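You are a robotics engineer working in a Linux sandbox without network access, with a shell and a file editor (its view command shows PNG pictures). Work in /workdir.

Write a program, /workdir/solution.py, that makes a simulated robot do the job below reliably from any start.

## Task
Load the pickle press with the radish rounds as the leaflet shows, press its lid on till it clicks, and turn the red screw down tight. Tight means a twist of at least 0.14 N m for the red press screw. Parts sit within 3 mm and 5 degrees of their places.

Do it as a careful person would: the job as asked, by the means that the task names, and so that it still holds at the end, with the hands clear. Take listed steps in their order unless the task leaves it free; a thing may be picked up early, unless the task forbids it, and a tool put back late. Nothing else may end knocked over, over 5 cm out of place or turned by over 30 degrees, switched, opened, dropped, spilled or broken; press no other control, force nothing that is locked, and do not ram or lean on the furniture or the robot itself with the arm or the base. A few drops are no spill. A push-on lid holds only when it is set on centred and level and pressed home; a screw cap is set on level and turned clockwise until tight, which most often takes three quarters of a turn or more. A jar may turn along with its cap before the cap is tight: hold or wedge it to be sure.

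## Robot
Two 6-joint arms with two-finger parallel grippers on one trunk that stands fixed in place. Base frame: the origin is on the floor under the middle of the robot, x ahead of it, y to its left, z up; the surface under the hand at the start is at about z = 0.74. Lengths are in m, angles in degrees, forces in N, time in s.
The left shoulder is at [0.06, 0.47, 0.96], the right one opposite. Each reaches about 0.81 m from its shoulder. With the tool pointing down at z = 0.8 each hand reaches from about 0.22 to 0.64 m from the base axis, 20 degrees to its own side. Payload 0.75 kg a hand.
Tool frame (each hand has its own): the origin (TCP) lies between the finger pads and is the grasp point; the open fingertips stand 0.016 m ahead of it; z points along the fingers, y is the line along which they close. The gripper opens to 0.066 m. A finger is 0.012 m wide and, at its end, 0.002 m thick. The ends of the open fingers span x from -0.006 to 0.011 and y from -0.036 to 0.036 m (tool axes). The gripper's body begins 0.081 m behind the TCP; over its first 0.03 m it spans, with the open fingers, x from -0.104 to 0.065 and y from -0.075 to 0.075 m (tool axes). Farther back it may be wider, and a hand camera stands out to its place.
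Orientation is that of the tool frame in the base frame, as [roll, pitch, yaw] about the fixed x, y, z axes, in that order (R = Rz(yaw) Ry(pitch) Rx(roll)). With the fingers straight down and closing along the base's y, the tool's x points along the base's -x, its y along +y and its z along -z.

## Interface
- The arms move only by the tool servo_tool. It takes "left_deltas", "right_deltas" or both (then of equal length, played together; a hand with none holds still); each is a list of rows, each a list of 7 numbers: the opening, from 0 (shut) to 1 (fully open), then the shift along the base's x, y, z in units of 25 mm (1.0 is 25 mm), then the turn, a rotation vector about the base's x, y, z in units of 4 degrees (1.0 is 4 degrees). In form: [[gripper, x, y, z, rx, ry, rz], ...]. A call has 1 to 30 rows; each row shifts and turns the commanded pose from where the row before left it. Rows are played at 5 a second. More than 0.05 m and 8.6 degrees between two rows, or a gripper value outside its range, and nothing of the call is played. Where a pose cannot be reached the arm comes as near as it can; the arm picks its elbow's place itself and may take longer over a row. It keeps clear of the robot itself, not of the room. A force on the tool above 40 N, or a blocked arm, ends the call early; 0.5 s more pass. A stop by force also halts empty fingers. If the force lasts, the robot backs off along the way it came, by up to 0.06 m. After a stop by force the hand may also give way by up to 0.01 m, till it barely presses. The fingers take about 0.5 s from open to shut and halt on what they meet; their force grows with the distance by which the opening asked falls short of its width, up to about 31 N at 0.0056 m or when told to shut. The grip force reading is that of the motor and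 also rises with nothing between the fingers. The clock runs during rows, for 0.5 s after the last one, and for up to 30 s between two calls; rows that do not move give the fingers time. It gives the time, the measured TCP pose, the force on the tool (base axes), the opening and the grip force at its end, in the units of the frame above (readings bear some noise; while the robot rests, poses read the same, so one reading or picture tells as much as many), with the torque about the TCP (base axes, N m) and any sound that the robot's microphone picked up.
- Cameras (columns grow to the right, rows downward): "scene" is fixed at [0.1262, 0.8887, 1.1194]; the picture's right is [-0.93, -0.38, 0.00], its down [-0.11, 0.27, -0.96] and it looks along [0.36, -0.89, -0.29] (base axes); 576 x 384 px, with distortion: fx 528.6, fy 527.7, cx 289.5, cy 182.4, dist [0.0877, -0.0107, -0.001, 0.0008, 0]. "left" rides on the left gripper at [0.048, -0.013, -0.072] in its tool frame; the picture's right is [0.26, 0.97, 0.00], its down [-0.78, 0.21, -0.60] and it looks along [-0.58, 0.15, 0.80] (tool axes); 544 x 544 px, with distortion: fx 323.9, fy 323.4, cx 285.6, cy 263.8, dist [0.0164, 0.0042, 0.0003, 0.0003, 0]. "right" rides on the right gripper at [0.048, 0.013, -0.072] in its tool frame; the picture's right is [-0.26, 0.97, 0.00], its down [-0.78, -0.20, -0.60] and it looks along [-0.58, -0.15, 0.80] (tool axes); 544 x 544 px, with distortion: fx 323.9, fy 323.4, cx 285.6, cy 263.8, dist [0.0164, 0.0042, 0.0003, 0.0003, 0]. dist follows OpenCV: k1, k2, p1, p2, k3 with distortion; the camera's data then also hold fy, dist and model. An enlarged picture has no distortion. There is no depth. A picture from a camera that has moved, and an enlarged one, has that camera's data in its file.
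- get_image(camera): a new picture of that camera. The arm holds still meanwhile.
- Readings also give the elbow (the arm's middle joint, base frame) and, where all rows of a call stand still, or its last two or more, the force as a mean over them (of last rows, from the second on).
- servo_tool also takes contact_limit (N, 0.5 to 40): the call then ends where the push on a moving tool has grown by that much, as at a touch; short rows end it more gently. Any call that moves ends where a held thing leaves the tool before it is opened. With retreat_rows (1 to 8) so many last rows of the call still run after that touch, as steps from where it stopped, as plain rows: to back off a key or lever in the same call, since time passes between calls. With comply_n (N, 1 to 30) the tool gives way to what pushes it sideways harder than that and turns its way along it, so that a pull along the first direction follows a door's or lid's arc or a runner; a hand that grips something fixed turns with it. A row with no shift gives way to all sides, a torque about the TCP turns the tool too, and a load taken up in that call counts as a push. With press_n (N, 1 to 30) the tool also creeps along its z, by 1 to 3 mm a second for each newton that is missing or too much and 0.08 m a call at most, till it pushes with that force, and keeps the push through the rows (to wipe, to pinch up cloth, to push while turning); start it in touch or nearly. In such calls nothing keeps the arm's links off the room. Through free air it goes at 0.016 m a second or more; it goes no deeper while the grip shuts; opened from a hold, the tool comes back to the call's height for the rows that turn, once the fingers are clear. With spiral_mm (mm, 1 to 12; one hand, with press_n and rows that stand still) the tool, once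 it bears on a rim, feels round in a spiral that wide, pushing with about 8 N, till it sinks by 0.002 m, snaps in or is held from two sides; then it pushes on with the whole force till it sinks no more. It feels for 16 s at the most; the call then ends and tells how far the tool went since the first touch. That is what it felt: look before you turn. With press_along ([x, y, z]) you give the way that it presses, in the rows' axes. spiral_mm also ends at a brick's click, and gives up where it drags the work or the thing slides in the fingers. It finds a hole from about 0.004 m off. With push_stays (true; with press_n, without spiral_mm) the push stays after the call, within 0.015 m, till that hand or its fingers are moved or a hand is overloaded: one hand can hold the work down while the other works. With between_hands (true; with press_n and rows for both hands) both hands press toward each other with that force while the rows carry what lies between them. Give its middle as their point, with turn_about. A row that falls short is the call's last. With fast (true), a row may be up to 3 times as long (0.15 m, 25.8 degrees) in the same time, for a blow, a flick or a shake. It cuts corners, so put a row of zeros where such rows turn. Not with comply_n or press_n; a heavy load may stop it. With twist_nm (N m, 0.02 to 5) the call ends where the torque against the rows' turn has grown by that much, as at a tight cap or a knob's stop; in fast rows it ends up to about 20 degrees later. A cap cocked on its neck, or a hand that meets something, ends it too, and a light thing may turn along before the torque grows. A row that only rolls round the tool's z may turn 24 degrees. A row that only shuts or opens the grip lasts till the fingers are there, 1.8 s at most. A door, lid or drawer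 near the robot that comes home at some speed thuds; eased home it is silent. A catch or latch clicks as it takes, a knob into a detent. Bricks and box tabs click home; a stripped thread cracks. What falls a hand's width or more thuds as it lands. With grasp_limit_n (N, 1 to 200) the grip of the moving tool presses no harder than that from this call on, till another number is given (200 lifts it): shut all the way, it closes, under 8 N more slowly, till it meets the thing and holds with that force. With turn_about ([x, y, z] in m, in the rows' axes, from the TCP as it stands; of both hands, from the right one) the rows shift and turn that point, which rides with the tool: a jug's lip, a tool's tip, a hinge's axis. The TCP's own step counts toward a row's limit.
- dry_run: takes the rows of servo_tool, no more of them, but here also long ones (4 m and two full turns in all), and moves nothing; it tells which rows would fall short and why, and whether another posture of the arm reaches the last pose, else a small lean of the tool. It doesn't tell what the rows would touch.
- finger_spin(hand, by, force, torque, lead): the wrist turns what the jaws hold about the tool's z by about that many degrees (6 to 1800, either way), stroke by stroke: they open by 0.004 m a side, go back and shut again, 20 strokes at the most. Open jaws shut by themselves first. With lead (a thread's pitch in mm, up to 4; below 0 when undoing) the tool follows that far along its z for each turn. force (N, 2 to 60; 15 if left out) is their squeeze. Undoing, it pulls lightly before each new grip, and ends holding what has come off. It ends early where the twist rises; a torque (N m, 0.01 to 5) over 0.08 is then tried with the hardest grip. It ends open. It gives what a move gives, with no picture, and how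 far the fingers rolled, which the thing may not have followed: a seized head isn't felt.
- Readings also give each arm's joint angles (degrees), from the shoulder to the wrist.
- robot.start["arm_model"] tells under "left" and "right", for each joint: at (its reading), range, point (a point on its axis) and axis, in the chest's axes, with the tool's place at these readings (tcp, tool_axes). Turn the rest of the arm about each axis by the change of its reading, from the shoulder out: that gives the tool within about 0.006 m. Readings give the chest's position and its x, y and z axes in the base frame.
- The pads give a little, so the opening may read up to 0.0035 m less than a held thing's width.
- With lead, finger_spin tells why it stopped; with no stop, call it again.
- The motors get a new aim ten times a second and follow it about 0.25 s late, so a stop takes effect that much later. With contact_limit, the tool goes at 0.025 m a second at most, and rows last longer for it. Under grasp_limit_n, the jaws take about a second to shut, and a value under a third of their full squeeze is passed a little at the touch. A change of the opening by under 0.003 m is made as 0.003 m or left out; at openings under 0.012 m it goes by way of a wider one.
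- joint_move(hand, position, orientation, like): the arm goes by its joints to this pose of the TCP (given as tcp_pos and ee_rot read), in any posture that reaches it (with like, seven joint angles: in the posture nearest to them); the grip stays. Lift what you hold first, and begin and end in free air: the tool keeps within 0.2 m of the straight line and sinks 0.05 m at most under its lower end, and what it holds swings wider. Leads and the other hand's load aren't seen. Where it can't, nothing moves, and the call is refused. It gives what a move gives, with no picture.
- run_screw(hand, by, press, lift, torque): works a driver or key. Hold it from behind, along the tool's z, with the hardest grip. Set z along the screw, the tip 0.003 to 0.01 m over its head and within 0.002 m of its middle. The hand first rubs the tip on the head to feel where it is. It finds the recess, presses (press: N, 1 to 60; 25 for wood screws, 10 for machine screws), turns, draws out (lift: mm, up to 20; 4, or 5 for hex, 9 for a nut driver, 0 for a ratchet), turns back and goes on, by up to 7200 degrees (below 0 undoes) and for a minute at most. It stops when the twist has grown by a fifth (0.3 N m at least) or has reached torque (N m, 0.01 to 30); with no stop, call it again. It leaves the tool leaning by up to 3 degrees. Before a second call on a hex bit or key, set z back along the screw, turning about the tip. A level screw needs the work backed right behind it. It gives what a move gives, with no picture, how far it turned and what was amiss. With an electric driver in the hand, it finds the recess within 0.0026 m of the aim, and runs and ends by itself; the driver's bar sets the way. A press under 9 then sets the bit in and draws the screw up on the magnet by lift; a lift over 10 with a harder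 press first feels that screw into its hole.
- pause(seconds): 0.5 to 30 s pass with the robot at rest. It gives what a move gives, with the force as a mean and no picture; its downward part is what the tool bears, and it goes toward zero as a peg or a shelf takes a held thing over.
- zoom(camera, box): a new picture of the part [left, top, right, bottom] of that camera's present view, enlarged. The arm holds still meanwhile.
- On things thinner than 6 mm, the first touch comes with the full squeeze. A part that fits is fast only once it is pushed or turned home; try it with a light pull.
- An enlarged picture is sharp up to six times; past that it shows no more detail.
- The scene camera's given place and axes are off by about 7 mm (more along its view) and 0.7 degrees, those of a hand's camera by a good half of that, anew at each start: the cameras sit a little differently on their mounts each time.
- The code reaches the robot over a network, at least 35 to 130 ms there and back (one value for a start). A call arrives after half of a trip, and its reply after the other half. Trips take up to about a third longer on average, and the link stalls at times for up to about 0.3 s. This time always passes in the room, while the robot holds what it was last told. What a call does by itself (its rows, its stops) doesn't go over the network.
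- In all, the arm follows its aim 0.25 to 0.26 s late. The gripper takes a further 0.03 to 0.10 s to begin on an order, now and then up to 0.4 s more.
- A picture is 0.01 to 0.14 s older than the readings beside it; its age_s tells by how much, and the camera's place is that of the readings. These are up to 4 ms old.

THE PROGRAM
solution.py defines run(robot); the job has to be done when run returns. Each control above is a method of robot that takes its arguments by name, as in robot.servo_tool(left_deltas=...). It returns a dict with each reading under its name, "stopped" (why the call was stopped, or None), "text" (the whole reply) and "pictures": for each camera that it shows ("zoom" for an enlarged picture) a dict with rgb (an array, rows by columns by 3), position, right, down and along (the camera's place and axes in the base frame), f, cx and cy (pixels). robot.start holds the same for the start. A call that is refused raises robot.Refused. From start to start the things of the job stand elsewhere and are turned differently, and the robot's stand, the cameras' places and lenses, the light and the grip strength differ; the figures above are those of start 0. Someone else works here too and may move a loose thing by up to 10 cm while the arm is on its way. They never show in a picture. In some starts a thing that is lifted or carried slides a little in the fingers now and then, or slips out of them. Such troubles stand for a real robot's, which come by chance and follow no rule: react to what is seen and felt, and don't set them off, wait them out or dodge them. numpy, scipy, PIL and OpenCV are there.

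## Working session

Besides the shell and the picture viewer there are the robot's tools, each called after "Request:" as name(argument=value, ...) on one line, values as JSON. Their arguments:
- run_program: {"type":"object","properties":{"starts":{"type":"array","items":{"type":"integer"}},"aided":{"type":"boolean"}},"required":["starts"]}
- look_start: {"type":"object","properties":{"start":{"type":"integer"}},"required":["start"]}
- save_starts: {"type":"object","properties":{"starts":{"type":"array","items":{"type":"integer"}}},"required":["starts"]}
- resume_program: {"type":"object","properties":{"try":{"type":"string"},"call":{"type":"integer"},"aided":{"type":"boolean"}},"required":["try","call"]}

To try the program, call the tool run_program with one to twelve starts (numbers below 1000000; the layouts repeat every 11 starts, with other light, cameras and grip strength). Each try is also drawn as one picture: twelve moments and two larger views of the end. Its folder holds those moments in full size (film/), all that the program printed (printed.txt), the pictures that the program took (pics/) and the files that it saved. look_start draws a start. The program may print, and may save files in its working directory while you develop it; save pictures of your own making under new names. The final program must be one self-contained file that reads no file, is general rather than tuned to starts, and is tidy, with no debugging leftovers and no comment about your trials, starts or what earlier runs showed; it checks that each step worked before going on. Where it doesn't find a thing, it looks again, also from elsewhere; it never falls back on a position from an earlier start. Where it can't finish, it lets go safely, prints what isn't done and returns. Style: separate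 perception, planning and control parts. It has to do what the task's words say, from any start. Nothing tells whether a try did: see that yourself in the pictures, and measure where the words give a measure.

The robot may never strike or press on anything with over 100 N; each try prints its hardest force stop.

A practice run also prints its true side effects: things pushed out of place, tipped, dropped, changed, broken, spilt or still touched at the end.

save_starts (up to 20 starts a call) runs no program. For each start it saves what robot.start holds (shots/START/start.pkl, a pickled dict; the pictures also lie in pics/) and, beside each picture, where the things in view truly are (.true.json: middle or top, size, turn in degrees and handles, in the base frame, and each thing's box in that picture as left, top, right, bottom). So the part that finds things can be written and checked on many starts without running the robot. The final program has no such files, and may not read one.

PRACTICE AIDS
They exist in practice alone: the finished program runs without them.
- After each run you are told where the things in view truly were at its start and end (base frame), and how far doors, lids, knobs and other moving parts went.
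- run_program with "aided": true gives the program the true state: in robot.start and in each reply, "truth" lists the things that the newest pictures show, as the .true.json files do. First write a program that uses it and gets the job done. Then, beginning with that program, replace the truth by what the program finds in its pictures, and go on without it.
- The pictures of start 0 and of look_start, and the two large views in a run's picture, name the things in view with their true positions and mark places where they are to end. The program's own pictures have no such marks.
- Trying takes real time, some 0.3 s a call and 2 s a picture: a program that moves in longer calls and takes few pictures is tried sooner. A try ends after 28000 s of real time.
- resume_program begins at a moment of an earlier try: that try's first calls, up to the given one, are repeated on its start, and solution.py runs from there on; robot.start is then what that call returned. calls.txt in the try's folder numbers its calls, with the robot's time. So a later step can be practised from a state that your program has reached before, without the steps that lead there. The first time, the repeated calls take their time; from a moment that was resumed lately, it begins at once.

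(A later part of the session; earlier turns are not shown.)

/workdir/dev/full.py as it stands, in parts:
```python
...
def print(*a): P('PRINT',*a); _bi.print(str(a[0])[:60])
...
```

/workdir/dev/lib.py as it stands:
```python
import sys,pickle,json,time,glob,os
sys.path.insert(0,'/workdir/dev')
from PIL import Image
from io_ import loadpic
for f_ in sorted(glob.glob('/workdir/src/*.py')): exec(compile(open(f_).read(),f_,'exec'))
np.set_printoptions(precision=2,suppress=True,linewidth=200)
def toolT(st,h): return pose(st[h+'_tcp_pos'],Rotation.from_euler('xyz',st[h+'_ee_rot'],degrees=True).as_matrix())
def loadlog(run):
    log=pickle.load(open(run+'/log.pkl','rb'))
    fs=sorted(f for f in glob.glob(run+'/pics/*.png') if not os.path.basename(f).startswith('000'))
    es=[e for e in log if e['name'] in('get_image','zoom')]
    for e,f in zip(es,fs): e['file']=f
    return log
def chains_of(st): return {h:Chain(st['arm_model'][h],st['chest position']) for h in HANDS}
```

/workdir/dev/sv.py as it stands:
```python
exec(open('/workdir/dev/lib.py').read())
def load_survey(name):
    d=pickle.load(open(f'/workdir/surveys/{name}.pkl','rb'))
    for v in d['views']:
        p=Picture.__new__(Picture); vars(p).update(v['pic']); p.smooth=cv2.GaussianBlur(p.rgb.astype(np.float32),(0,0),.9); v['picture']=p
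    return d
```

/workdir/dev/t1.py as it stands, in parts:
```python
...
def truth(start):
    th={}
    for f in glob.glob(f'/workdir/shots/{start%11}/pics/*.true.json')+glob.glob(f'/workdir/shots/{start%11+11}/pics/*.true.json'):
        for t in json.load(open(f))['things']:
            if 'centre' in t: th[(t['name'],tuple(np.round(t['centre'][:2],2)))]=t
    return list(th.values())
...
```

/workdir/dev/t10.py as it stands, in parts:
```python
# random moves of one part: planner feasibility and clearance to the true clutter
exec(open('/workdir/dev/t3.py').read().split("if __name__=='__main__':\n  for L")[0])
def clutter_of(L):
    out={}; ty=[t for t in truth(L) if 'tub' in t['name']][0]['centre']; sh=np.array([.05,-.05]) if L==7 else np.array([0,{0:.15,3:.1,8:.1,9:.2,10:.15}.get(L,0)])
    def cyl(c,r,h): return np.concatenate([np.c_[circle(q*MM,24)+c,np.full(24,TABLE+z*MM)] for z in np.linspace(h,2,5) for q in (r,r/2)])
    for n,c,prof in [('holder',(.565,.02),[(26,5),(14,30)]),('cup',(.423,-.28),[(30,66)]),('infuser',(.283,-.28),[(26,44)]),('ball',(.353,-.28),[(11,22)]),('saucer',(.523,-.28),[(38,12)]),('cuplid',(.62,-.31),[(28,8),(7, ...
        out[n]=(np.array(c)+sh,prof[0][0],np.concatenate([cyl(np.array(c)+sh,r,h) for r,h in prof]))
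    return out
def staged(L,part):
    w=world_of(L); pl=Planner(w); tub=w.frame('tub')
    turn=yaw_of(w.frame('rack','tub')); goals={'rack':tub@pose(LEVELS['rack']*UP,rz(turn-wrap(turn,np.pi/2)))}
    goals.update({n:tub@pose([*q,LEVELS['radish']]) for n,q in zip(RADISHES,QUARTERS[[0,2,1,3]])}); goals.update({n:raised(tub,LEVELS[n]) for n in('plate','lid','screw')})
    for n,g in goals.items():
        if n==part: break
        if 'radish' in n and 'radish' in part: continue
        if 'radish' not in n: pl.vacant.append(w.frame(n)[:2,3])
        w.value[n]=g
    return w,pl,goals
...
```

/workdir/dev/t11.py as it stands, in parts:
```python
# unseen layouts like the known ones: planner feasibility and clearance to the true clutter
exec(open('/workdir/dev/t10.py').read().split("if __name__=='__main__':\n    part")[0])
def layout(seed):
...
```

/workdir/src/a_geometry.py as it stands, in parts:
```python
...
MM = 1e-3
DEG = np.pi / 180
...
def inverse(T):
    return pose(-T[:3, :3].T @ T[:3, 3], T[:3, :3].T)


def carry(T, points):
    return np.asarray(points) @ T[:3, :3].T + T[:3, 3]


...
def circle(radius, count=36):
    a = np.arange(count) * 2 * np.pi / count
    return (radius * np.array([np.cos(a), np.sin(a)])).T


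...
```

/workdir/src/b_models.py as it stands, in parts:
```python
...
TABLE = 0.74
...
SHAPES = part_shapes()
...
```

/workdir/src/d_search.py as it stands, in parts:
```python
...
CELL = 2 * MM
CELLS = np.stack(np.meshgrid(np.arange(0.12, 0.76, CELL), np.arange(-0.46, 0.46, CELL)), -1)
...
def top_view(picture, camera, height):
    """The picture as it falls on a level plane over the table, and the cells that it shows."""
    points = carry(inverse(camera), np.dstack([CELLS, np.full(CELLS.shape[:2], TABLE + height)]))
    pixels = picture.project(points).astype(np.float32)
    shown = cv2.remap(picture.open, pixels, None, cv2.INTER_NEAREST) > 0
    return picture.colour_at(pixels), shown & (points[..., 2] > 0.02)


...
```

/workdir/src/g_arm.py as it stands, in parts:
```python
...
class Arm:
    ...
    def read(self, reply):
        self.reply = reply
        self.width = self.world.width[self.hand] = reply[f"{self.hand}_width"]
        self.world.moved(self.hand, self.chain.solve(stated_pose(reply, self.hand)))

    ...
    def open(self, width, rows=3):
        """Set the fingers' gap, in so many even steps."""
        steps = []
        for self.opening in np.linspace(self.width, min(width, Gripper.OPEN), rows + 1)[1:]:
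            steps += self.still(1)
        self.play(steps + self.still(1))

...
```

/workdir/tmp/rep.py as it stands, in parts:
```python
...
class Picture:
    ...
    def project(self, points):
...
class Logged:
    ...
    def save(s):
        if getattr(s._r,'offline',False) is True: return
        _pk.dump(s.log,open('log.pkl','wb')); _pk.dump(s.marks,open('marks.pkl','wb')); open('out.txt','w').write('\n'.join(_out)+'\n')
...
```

View /workdir/tmp/m.png

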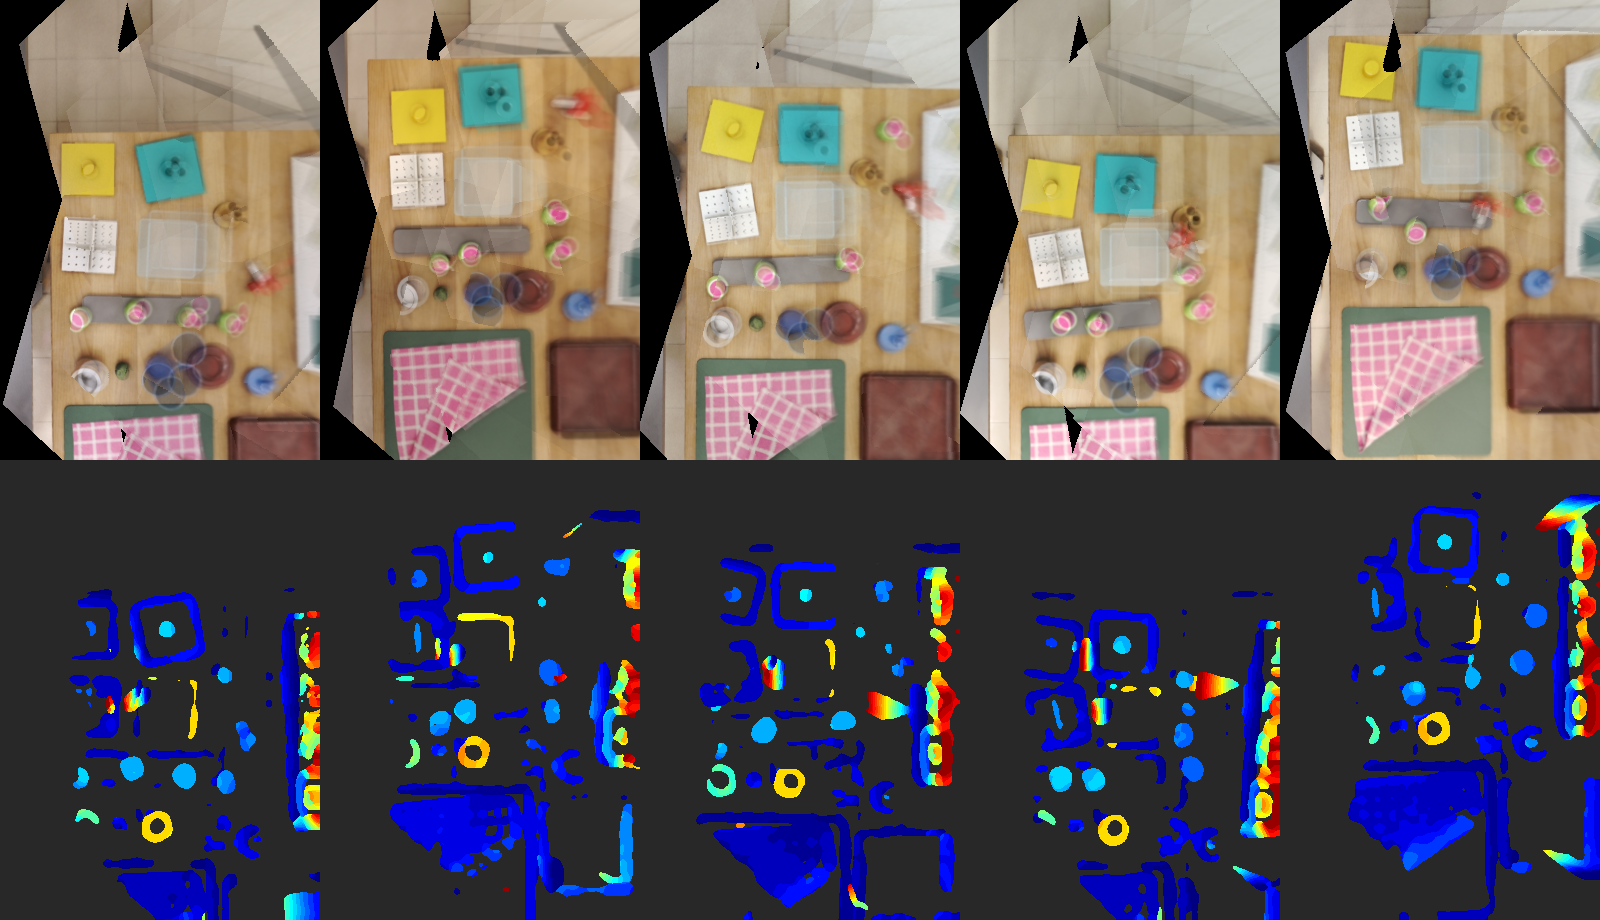

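```bash
cd /workdir; export OMP_NUM_THREADS=1; cat > dev/sweep.py <<'EOF'
exec(open('/workdir/dev/sv.py').read())
exec(open('/workdir/dev/t10.py').read().split("def staged")[0].split("\n",2)[2].replace("ty=[t for t in truth(L) if 'tub' in t['name']][0]['centre']; ",""))
HEIGHTS=np.arange(-6,100,4)*MM
def blur(a,s): return cv2.GaussianBlur(np.float32(a),(0,0),s)
def relief(views,s1=2.5,s2=3,faint=8,apart=14,floor=1.3):
    scores=[]
    for height in HEIGHTS:
        seen=[]
        for picture,camera in views:
            view,shown=top_view(picture,camera,height)
            view=view-blur(view,s1)
            rays=np.float32(np.dstack([CELLS,np.full(shown.shape,TABLE+height)])-camera[:3,3])
            seen.append((view/np.sqrt(blur((view**2).sum(2),s2)+faint**2)[...,None],rays/np.linalg.norm(rays,axis=2,keepdims=True),shown))
        agree=count=0
        for (a,u,s),(b,v,t) in itertools.combinations(seen,2):
            both=s&t&(np.einsum('ijk,ijk->ij',u,v)<np.cos(apart*DEG))
            agree=agree+both*np.einsum('ijk,ijk->ij',a,b); count=count+both
        scores.append(blur(agree,s2)/np.maximum(blur(count,s2),floor))
    return np.array(scores)
if __name__=='__main__':
    ims=[]
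    for name in sys.argv[1:]:
        d=load_survey(name); t=time.time(); S=relief([(v['picture'],v['late']) for v in d['views']]); print(time.time()-t); np.save(f'/workdir/tmp/S_{name}.npy',np.float16(S))
        best=S.max(0); H=HEIGHTS[S.argmax(0)]
        im=cv2.applyColorMap(np.clip(H/.1*255,0,255).astype(np.uint8),cv2.COLORMAP_JET)[...,::-1].copy(); im[best<.42]=40; im[(best<.55)&(best>=.42)]//=2
        for c,r,_ in clutter_of(int(name[-3:])%11).values(): cv2.circle(im,tuple(np.int32((c-CELLS[0,0])/CELL)),int(r/2),(255,255,255),1)
        ims.append(im[::-1])
    ims+=[ims[0]*0]*(-len(ims)%2)
    Image.fromarray(np.vstack([np.hstack(ims[:len(ims)//2]),np.hstack(ims[len(ims)//2:])])).save('/workdir/tmp/m.png')
EOF
python3 dev/sweep.py $(cd surveys; ls | sed 's/.pkl//') | tail -1
```

```text
4.5106871128082275
```

View /workdir/tmp/m.png

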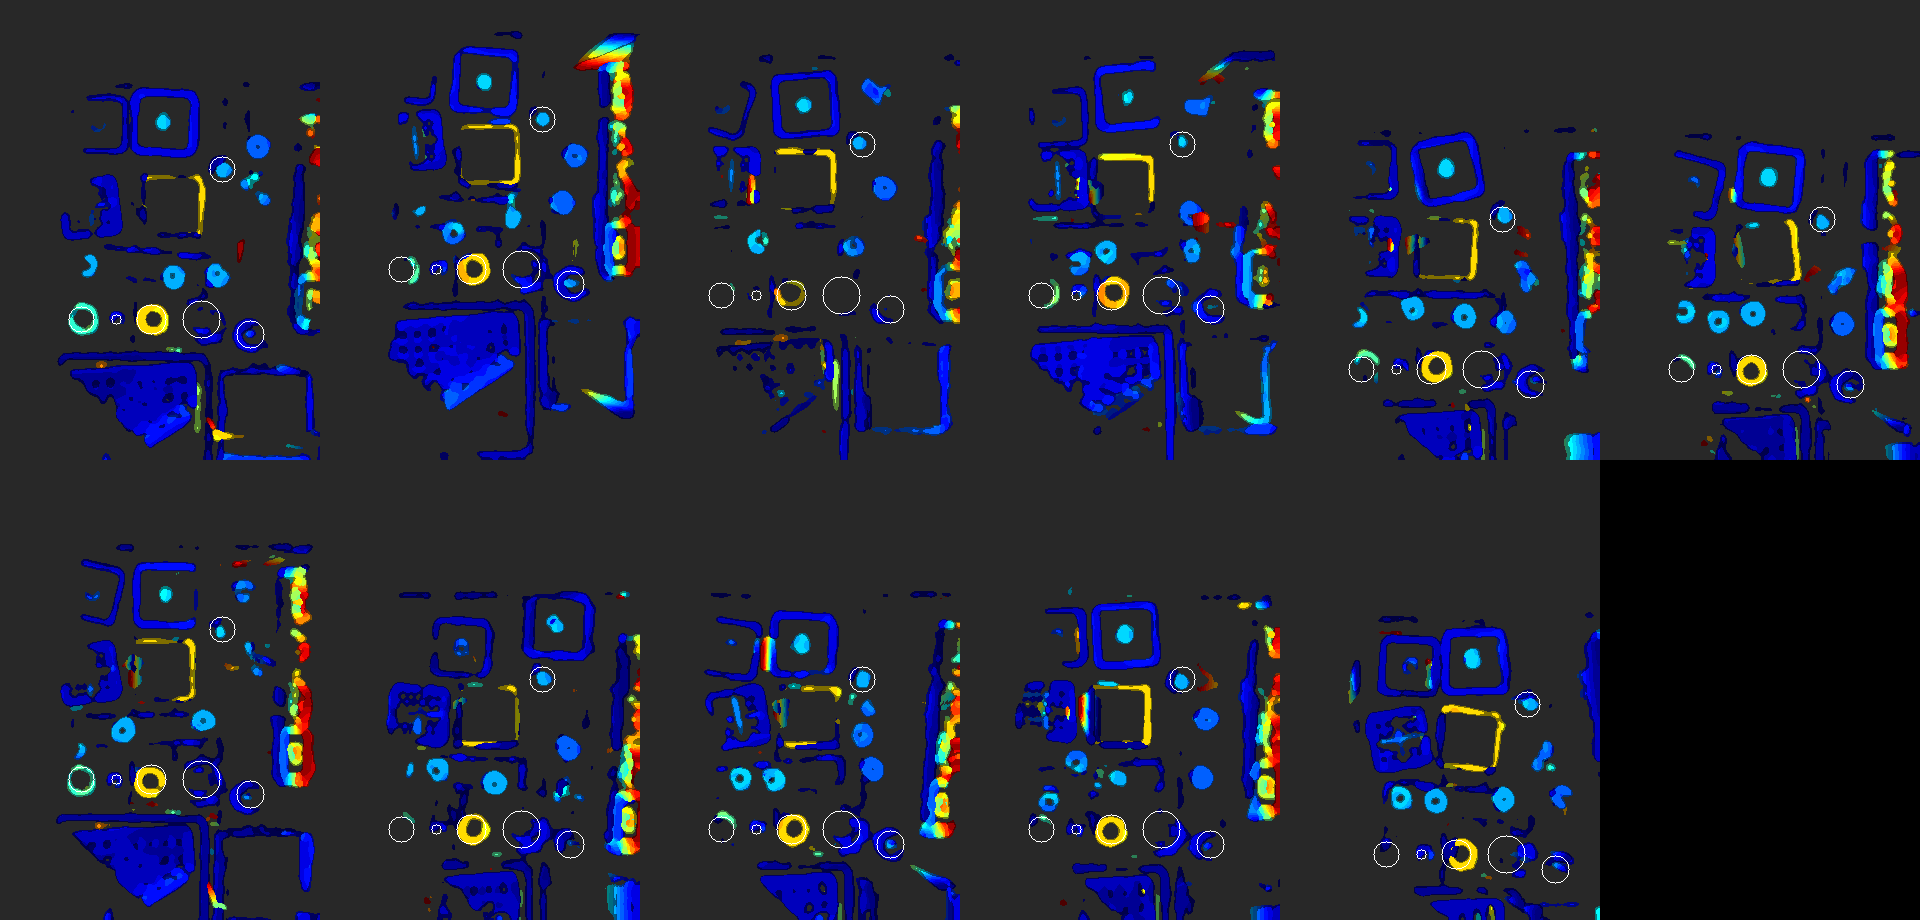

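```bash
cd /workdir; export OMP_NUM_THREADS=1; sed -n 60,163p src/a_geometry.py; cat >> dev/sweep.py <<'EOF'
EOF
cat > dev/sweep2.py <<'EOF'
exec(open('/workdir/dev/sweep.py').read().split("if __name__=='__main__':")[0])
ims=[]
for f in sorted(glob.glob('/workdir/surveys/*.pkl')):
    name=os.path.basename(f)[:-4]; d=load_survey(name)
    for v in d['views']:
        for p,T in d['parts'].items():
            pts=carry(inverse(v['late'])@T,SHAPES[p].points)
            if pts[:,2].min()>.02:
                hull=cv2.convexHull(np.rint(v['picture'].project(pts)).astype(np.int32)); cv2.fillConvexPoly(v['picture'].open,hull,0); cv2.polylines(v['picture'].open,[hull],True,0,8)
    S=relief([(v['picture'],v['late']) for v in d['views']]); np.save(f'/workdir/tmp/S_{name}.npy',np.float16(S))
    best=S.max(0); H=HEIGHTS[S.argmax(0)]
    im=cv2.applyColorMap(np.clip(H/.1*255,0,255).astype(np.uint8),cv2.COLORMAP_JET)[...,::-1].copy(); im[best<.42]=40; im[(best<.55)&(best>=.42)]//=2
    for c,r,_ in clutter_of(int(name[-3:])%11).values(): cv2.circle(im,tuple(np.int32((c-CELLS[0,0])/CELL)),int(r/2),(255,255,255),1)
    ims.append(im[::-1][40:-40])
ims+=[ims[0]*0]*(-len(ims)%2)
Image.fromarray(np.vstack([np.hstack(ims[:len(ims)//2]),np.hstack(ims[len(ims)//2:])])).save('/workdir/tmp/m.png')
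EOF
python3 dev/sweep2.py
```

```text
    return pose(T[:3, 3] + [*sideways, 0], T[:3, :3])


def offset(T, start):
    """The step for which nudged(start, step) is T."""
    return np.r_[T[:3, 3] - start[:3, 3], rotvec(T[:3, :3] @ start[:3, :3].T)]


def sigmas(shift, turn):
    """Six standard deviations from millimetres and degrees, each one number or three."""
    return np.r_[np.broadcast_to(shift, 3) * MM, np.broadcast_to(turn, 3) * DEG]


def wrap(angle, period=2 * np.pi):
    return (angle + period / 2) % period - period / 2


def yaw_of(T):
    return np.arctan2(T[1, 0] - T[0, 1], T[0, 0] + T[1, 1])


def tilt_of(T):
    return np.arccos(np.clip(T[2, 2], -1, 1))


def circle(radius, count=36):
    a = np.arange(count) * 2 * np.pi / count
    return (radius * np.array([np.cos(a), np.sin(a)])).T


def rounded(half_x, half_y, radius):
    """Outline of a rectangle with round corners, anticlockwise."""
    arc = np.linspace(0, np.pi / 2, 5)
    return np.concatenate([
        np.c_[sx * (half_x - radius) + radius * np.cos(arc + k * np.pi / 2),
              sy * (half_y - radius) + radius * np.sin(arc + k * np.pi / 2)]
        for k, (sx, sy) in enumerate([(1, 1), (-1, 1), (-1, -1), (1, -1)])])


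def oblong(half_x, half_y):
    return np.array([[1, 1], [-1, 1], [-1, -1], [1, -1]]) * [half_x, half_y]


def ring(outline, z):
    return np.c_[outline, np.full(len(outline), z)]


class Shape:
    """A part as the cameras see it: faces that hide, and points on its edges.

    It is built in millimetres. Each edge point has a tangent, the normals of
    the two faces that meet there, a colour and a kind.
    """
    SOLID, PRINTED = range(2)

    def __init__(self):
        self.triangles = np.zeros((0, 3, 3))
        self.dots = np.zeros((0, 3))
        self._rows = []

    def _edge(self, a, b, first, second, colour, kind):
        count = int(np.ceil(np.linalg.norm(b - a) / 2.6))
        for s in (np.arange(count) + 0.5) / count:
            self._rows.append(((a + s * (b - a)) * MM, unit(b - a), first, second, colour, kind))

    def loft(self, rings, colour, closed=True, shows=True, faint=None):
        """A solid through equal-sized anticlockwise rings, from the bottom up.

        The ring with the number faint makes no edge in a picture.
        """
        rings = np.array(rings, float)
        after = np.roll(rings, -1, axis=1)
        sides = unit(np.cross(after[1:] - rings[:-1], rings[1:] - after[:-1]))
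        normals = [np.tile(-UP, (rings.shape[1], 1)), *sides, np.tile(UP, (rings.shape[1], 1))]
        for level in range(len(rings) if shows else 0):
            for k in range(rings.shape[1]):
                if level != faint:
                    self._edge(rings[level, k], after[level, k], normals[level][k],
                               normals[level + 1][k], colour, self.SOLID)
                if level < len(sides):
                    self._edge(rings[level, k], rings[level + 1, k], sides[level][k],
                               sides[level][k - 1], colour, self.SOLID)
        faces = [np.stack([rings[:-1], after[:-1], after[1:]], 2).reshape(-1, 3, 3),
                 np.stack([rings[:-1], after[1:], rings[1:]], 2).reshape(-1, 3, 3)]
        for end in (0, -1) if closed else ():
            middle = np.tile(rings[end].mean(0), (rings.shape[1], 1))
            faces.append(np.stack([rings[end], after[end], middle], 1))
        self.triangles = np.concatenate([self.triangles] + [f * MM for f in faces])
        return self

    def prism(self, outline, bottom, top, colour, **options):
        return self.loft([ring(outline, bottom), ring(outline, top)], colour, **options)

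    def line(self, outline, z, colour):
        """A closed line on a level face, with that colour on its left."""
        points = ring(outline, z)
        for a, b in zip(points, np.roll(points, -1, axis=0)):
            self._edge(a, b, UP, UP, colour, self.PRINTED)
        return self

    def done(self):
        (self.points, self.tangents, self.first, self.second,
         self.colours, self.kinds) = map(np.array, zip(*self._rows))
        return self
```

View /workdir/tmp/m.png

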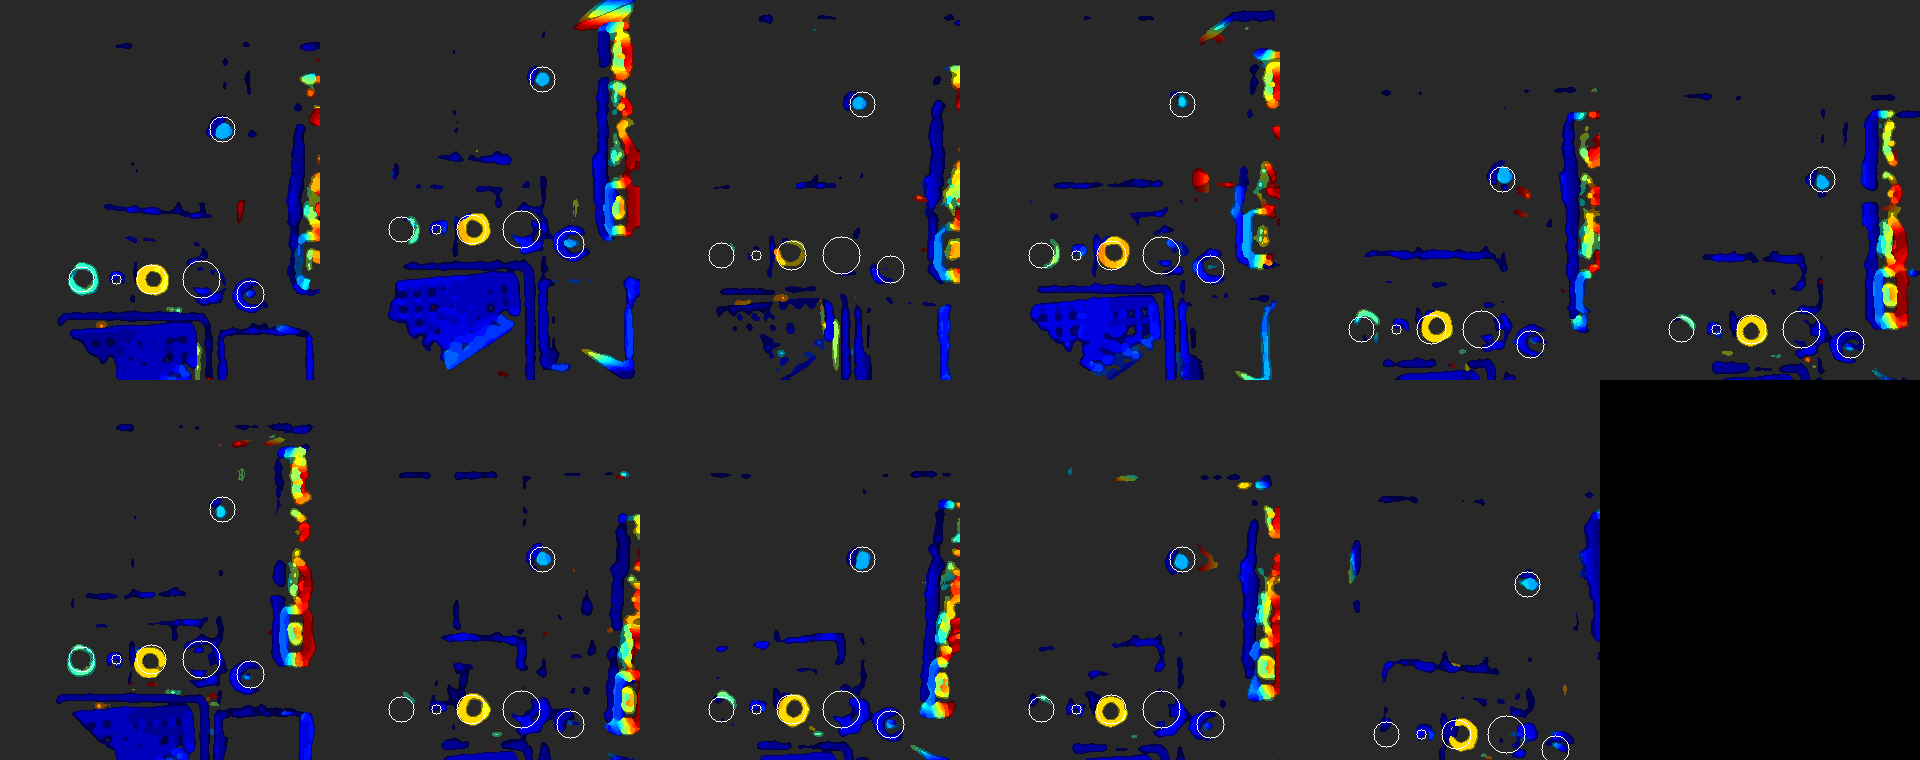

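```bash
cd /workdir; export OMP_NUM_THREADS=1; cat dev/ed.py; sed -n 1,58p src/a_geometry.py; cp -r src tmp/src_ctx11; cat dev/t3.py | head -40
```

```text
def sub(p,a,b):
    p='/workdir/'+p; s=open(p).read(); assert s.count(a)==1,(p,a[:60],s.count(a)); open(p,'w').write(s.replace(a,b))
def cut(p,a,b,new):
    p='/workdir/'+p; s=open(p).read(); i=s.index(a); j=s.index(b,i) if b else len(s); open(p,'w').write(s[:i]+new+s[j:])
# ----------------------------------------------------------------------------
# Models, part 1: rigid poses and shapes
# ----------------------------------------------------------------------------
MM = 1e-3
DEG = np.pi / 180
UP = np.array([0.0, 0.0, 1.0])


def unit(v):
    v = np.asarray(v, float)
    return v / np.maximum(np.linalg.norm(v, axis=-1, keepdims=True), 1e-12)


def rot(vector):
    """Rotation matrix of a rotation vector (radians)."""
    return cv2.Rodrigues(np.array(vector, float))[0]


def rotvec(matrix):
    return Rotation.from_matrix(matrix).as_rotvec()


def axis_turn(axis, angle):
    """Rotation about a coordinate axis; an array of angles gives a stack."""
    i, j = (axis + 1) % 3, (axis + 2) % 3
    R = np.zeros(np.shape(angle) + (3, 3))
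    R[..., axis, axis] = 1
    R[..., i, i] = R[..., j, j] = np.cos(angle)
    R[..., j, i], R[..., i, j] = np.sin(angle), -np.sin(angle)
    return R


rx, ry, rz = (functools.partial(axis_turn, axis) for axis in range(3))


def pose(position=(0, 0, 0), rotation=np.eye(3)):
    T = np.zeros(np.broadcast_shapes(np.shape(position)[:-1], rotation.shape[:-2]) + (4, 4))
    T[..., :3, :3], T[..., :3, 3], T[..., 3, 3] = rotation, position, 1
    return T


def inverse(T):
    return pose(-T[:3, :3].T @ T[:3, 3], T[:3, :3].T)


def carry(T, points):
    return np.asarray(points) @ T[:3, :3].T + T[:3, 3]


def nudged(T, step):
    """Pose shifted by step[:3] and turned about its own origin by step[3:]."""
    return pose(T[:3, 3] + step[:3], rot(step[3:6]) @ T[:3, :3])


def raised(T, height):
    return pose(T[..., :3, 3] + height * UP, T[..., :3, :3])


exec(open('/workdir/dev/t1.py').read().split("if __name__")[0])
st=loadlog('runs/006_start0')[0]
def world_of(L):
    w=World(chains_of(st)); k=0
    for h in HANDS: w.width[h]=.066; w.set(camera_of(h),pose([.048,0,-.072]),sigmas(1,1),h)
    seen=set()
    for t in truth(L):
        kind=KIND.get(t['name'])
        if not kind or any(np.linalg.norm(np.array(t['centre'])-c)<.015 for c in seen): continue
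        seen.add(tuple(t['centre'])); n=kind
        if kind=='radish': n=RADISHES[k]; k+=1
        R=rz(t['yaw']*DEG)@(rx(np.pi/2) if kind=='screw' else np.eye(3))
        w.set(n,pose(t['centre'],R)@pose([0,0,-{'tub':33,'rack':12.5,'plate':11,'lid':17,'radish':11,'screw':-12.6}[kind]*MM]),sigmas(1,1))
    return w
if __name__=='__main__':
  for L in range(11):
    w=world_of(L); pl=Planner(w); tub=w.frame('tub'); line=f'{L}: '; t0=time.time()
    def d(t): return f'{t.cost:.1f}{t.hand[0]}{np.arccos(-t.grasp[2,2])/DEG:.0f}{"*"*(t.stop is not None)}'
    def tr(n,g): return d(pl.transfer(n,pl.arriving(n,g)))
    turn=yaw_of(w.frame('rack','tub')); g=tub@pose(LEVELS['rack']*UP,rz(turn-wrap(turn,np.pi/2)))
    line+='rack '+tr('rack',g); pl.vacant.append(w.frame('rack')[:2,3]); w.value['rack']=g
    for n,q in zip(RADISHES,QUARTERS[[0,2,1,3]]):
        g=tub@pose([*q,LEVELS['radish']+.005]); line+=' | '+tr(n,g); w.value[n]=raised(g,-.005)
    for n in ('plate','lid','screw'):
        g=tub@pose(LEVELS[n]*UP+(.01*UP if n=='screw' else 0)); line+=f' | {n} '+tr(n,g); pl.vacant.append(w.frame(n)[:2,3]); w.value[n]=g
    print(line,'%.1fs'%(time.time()-t0))
```

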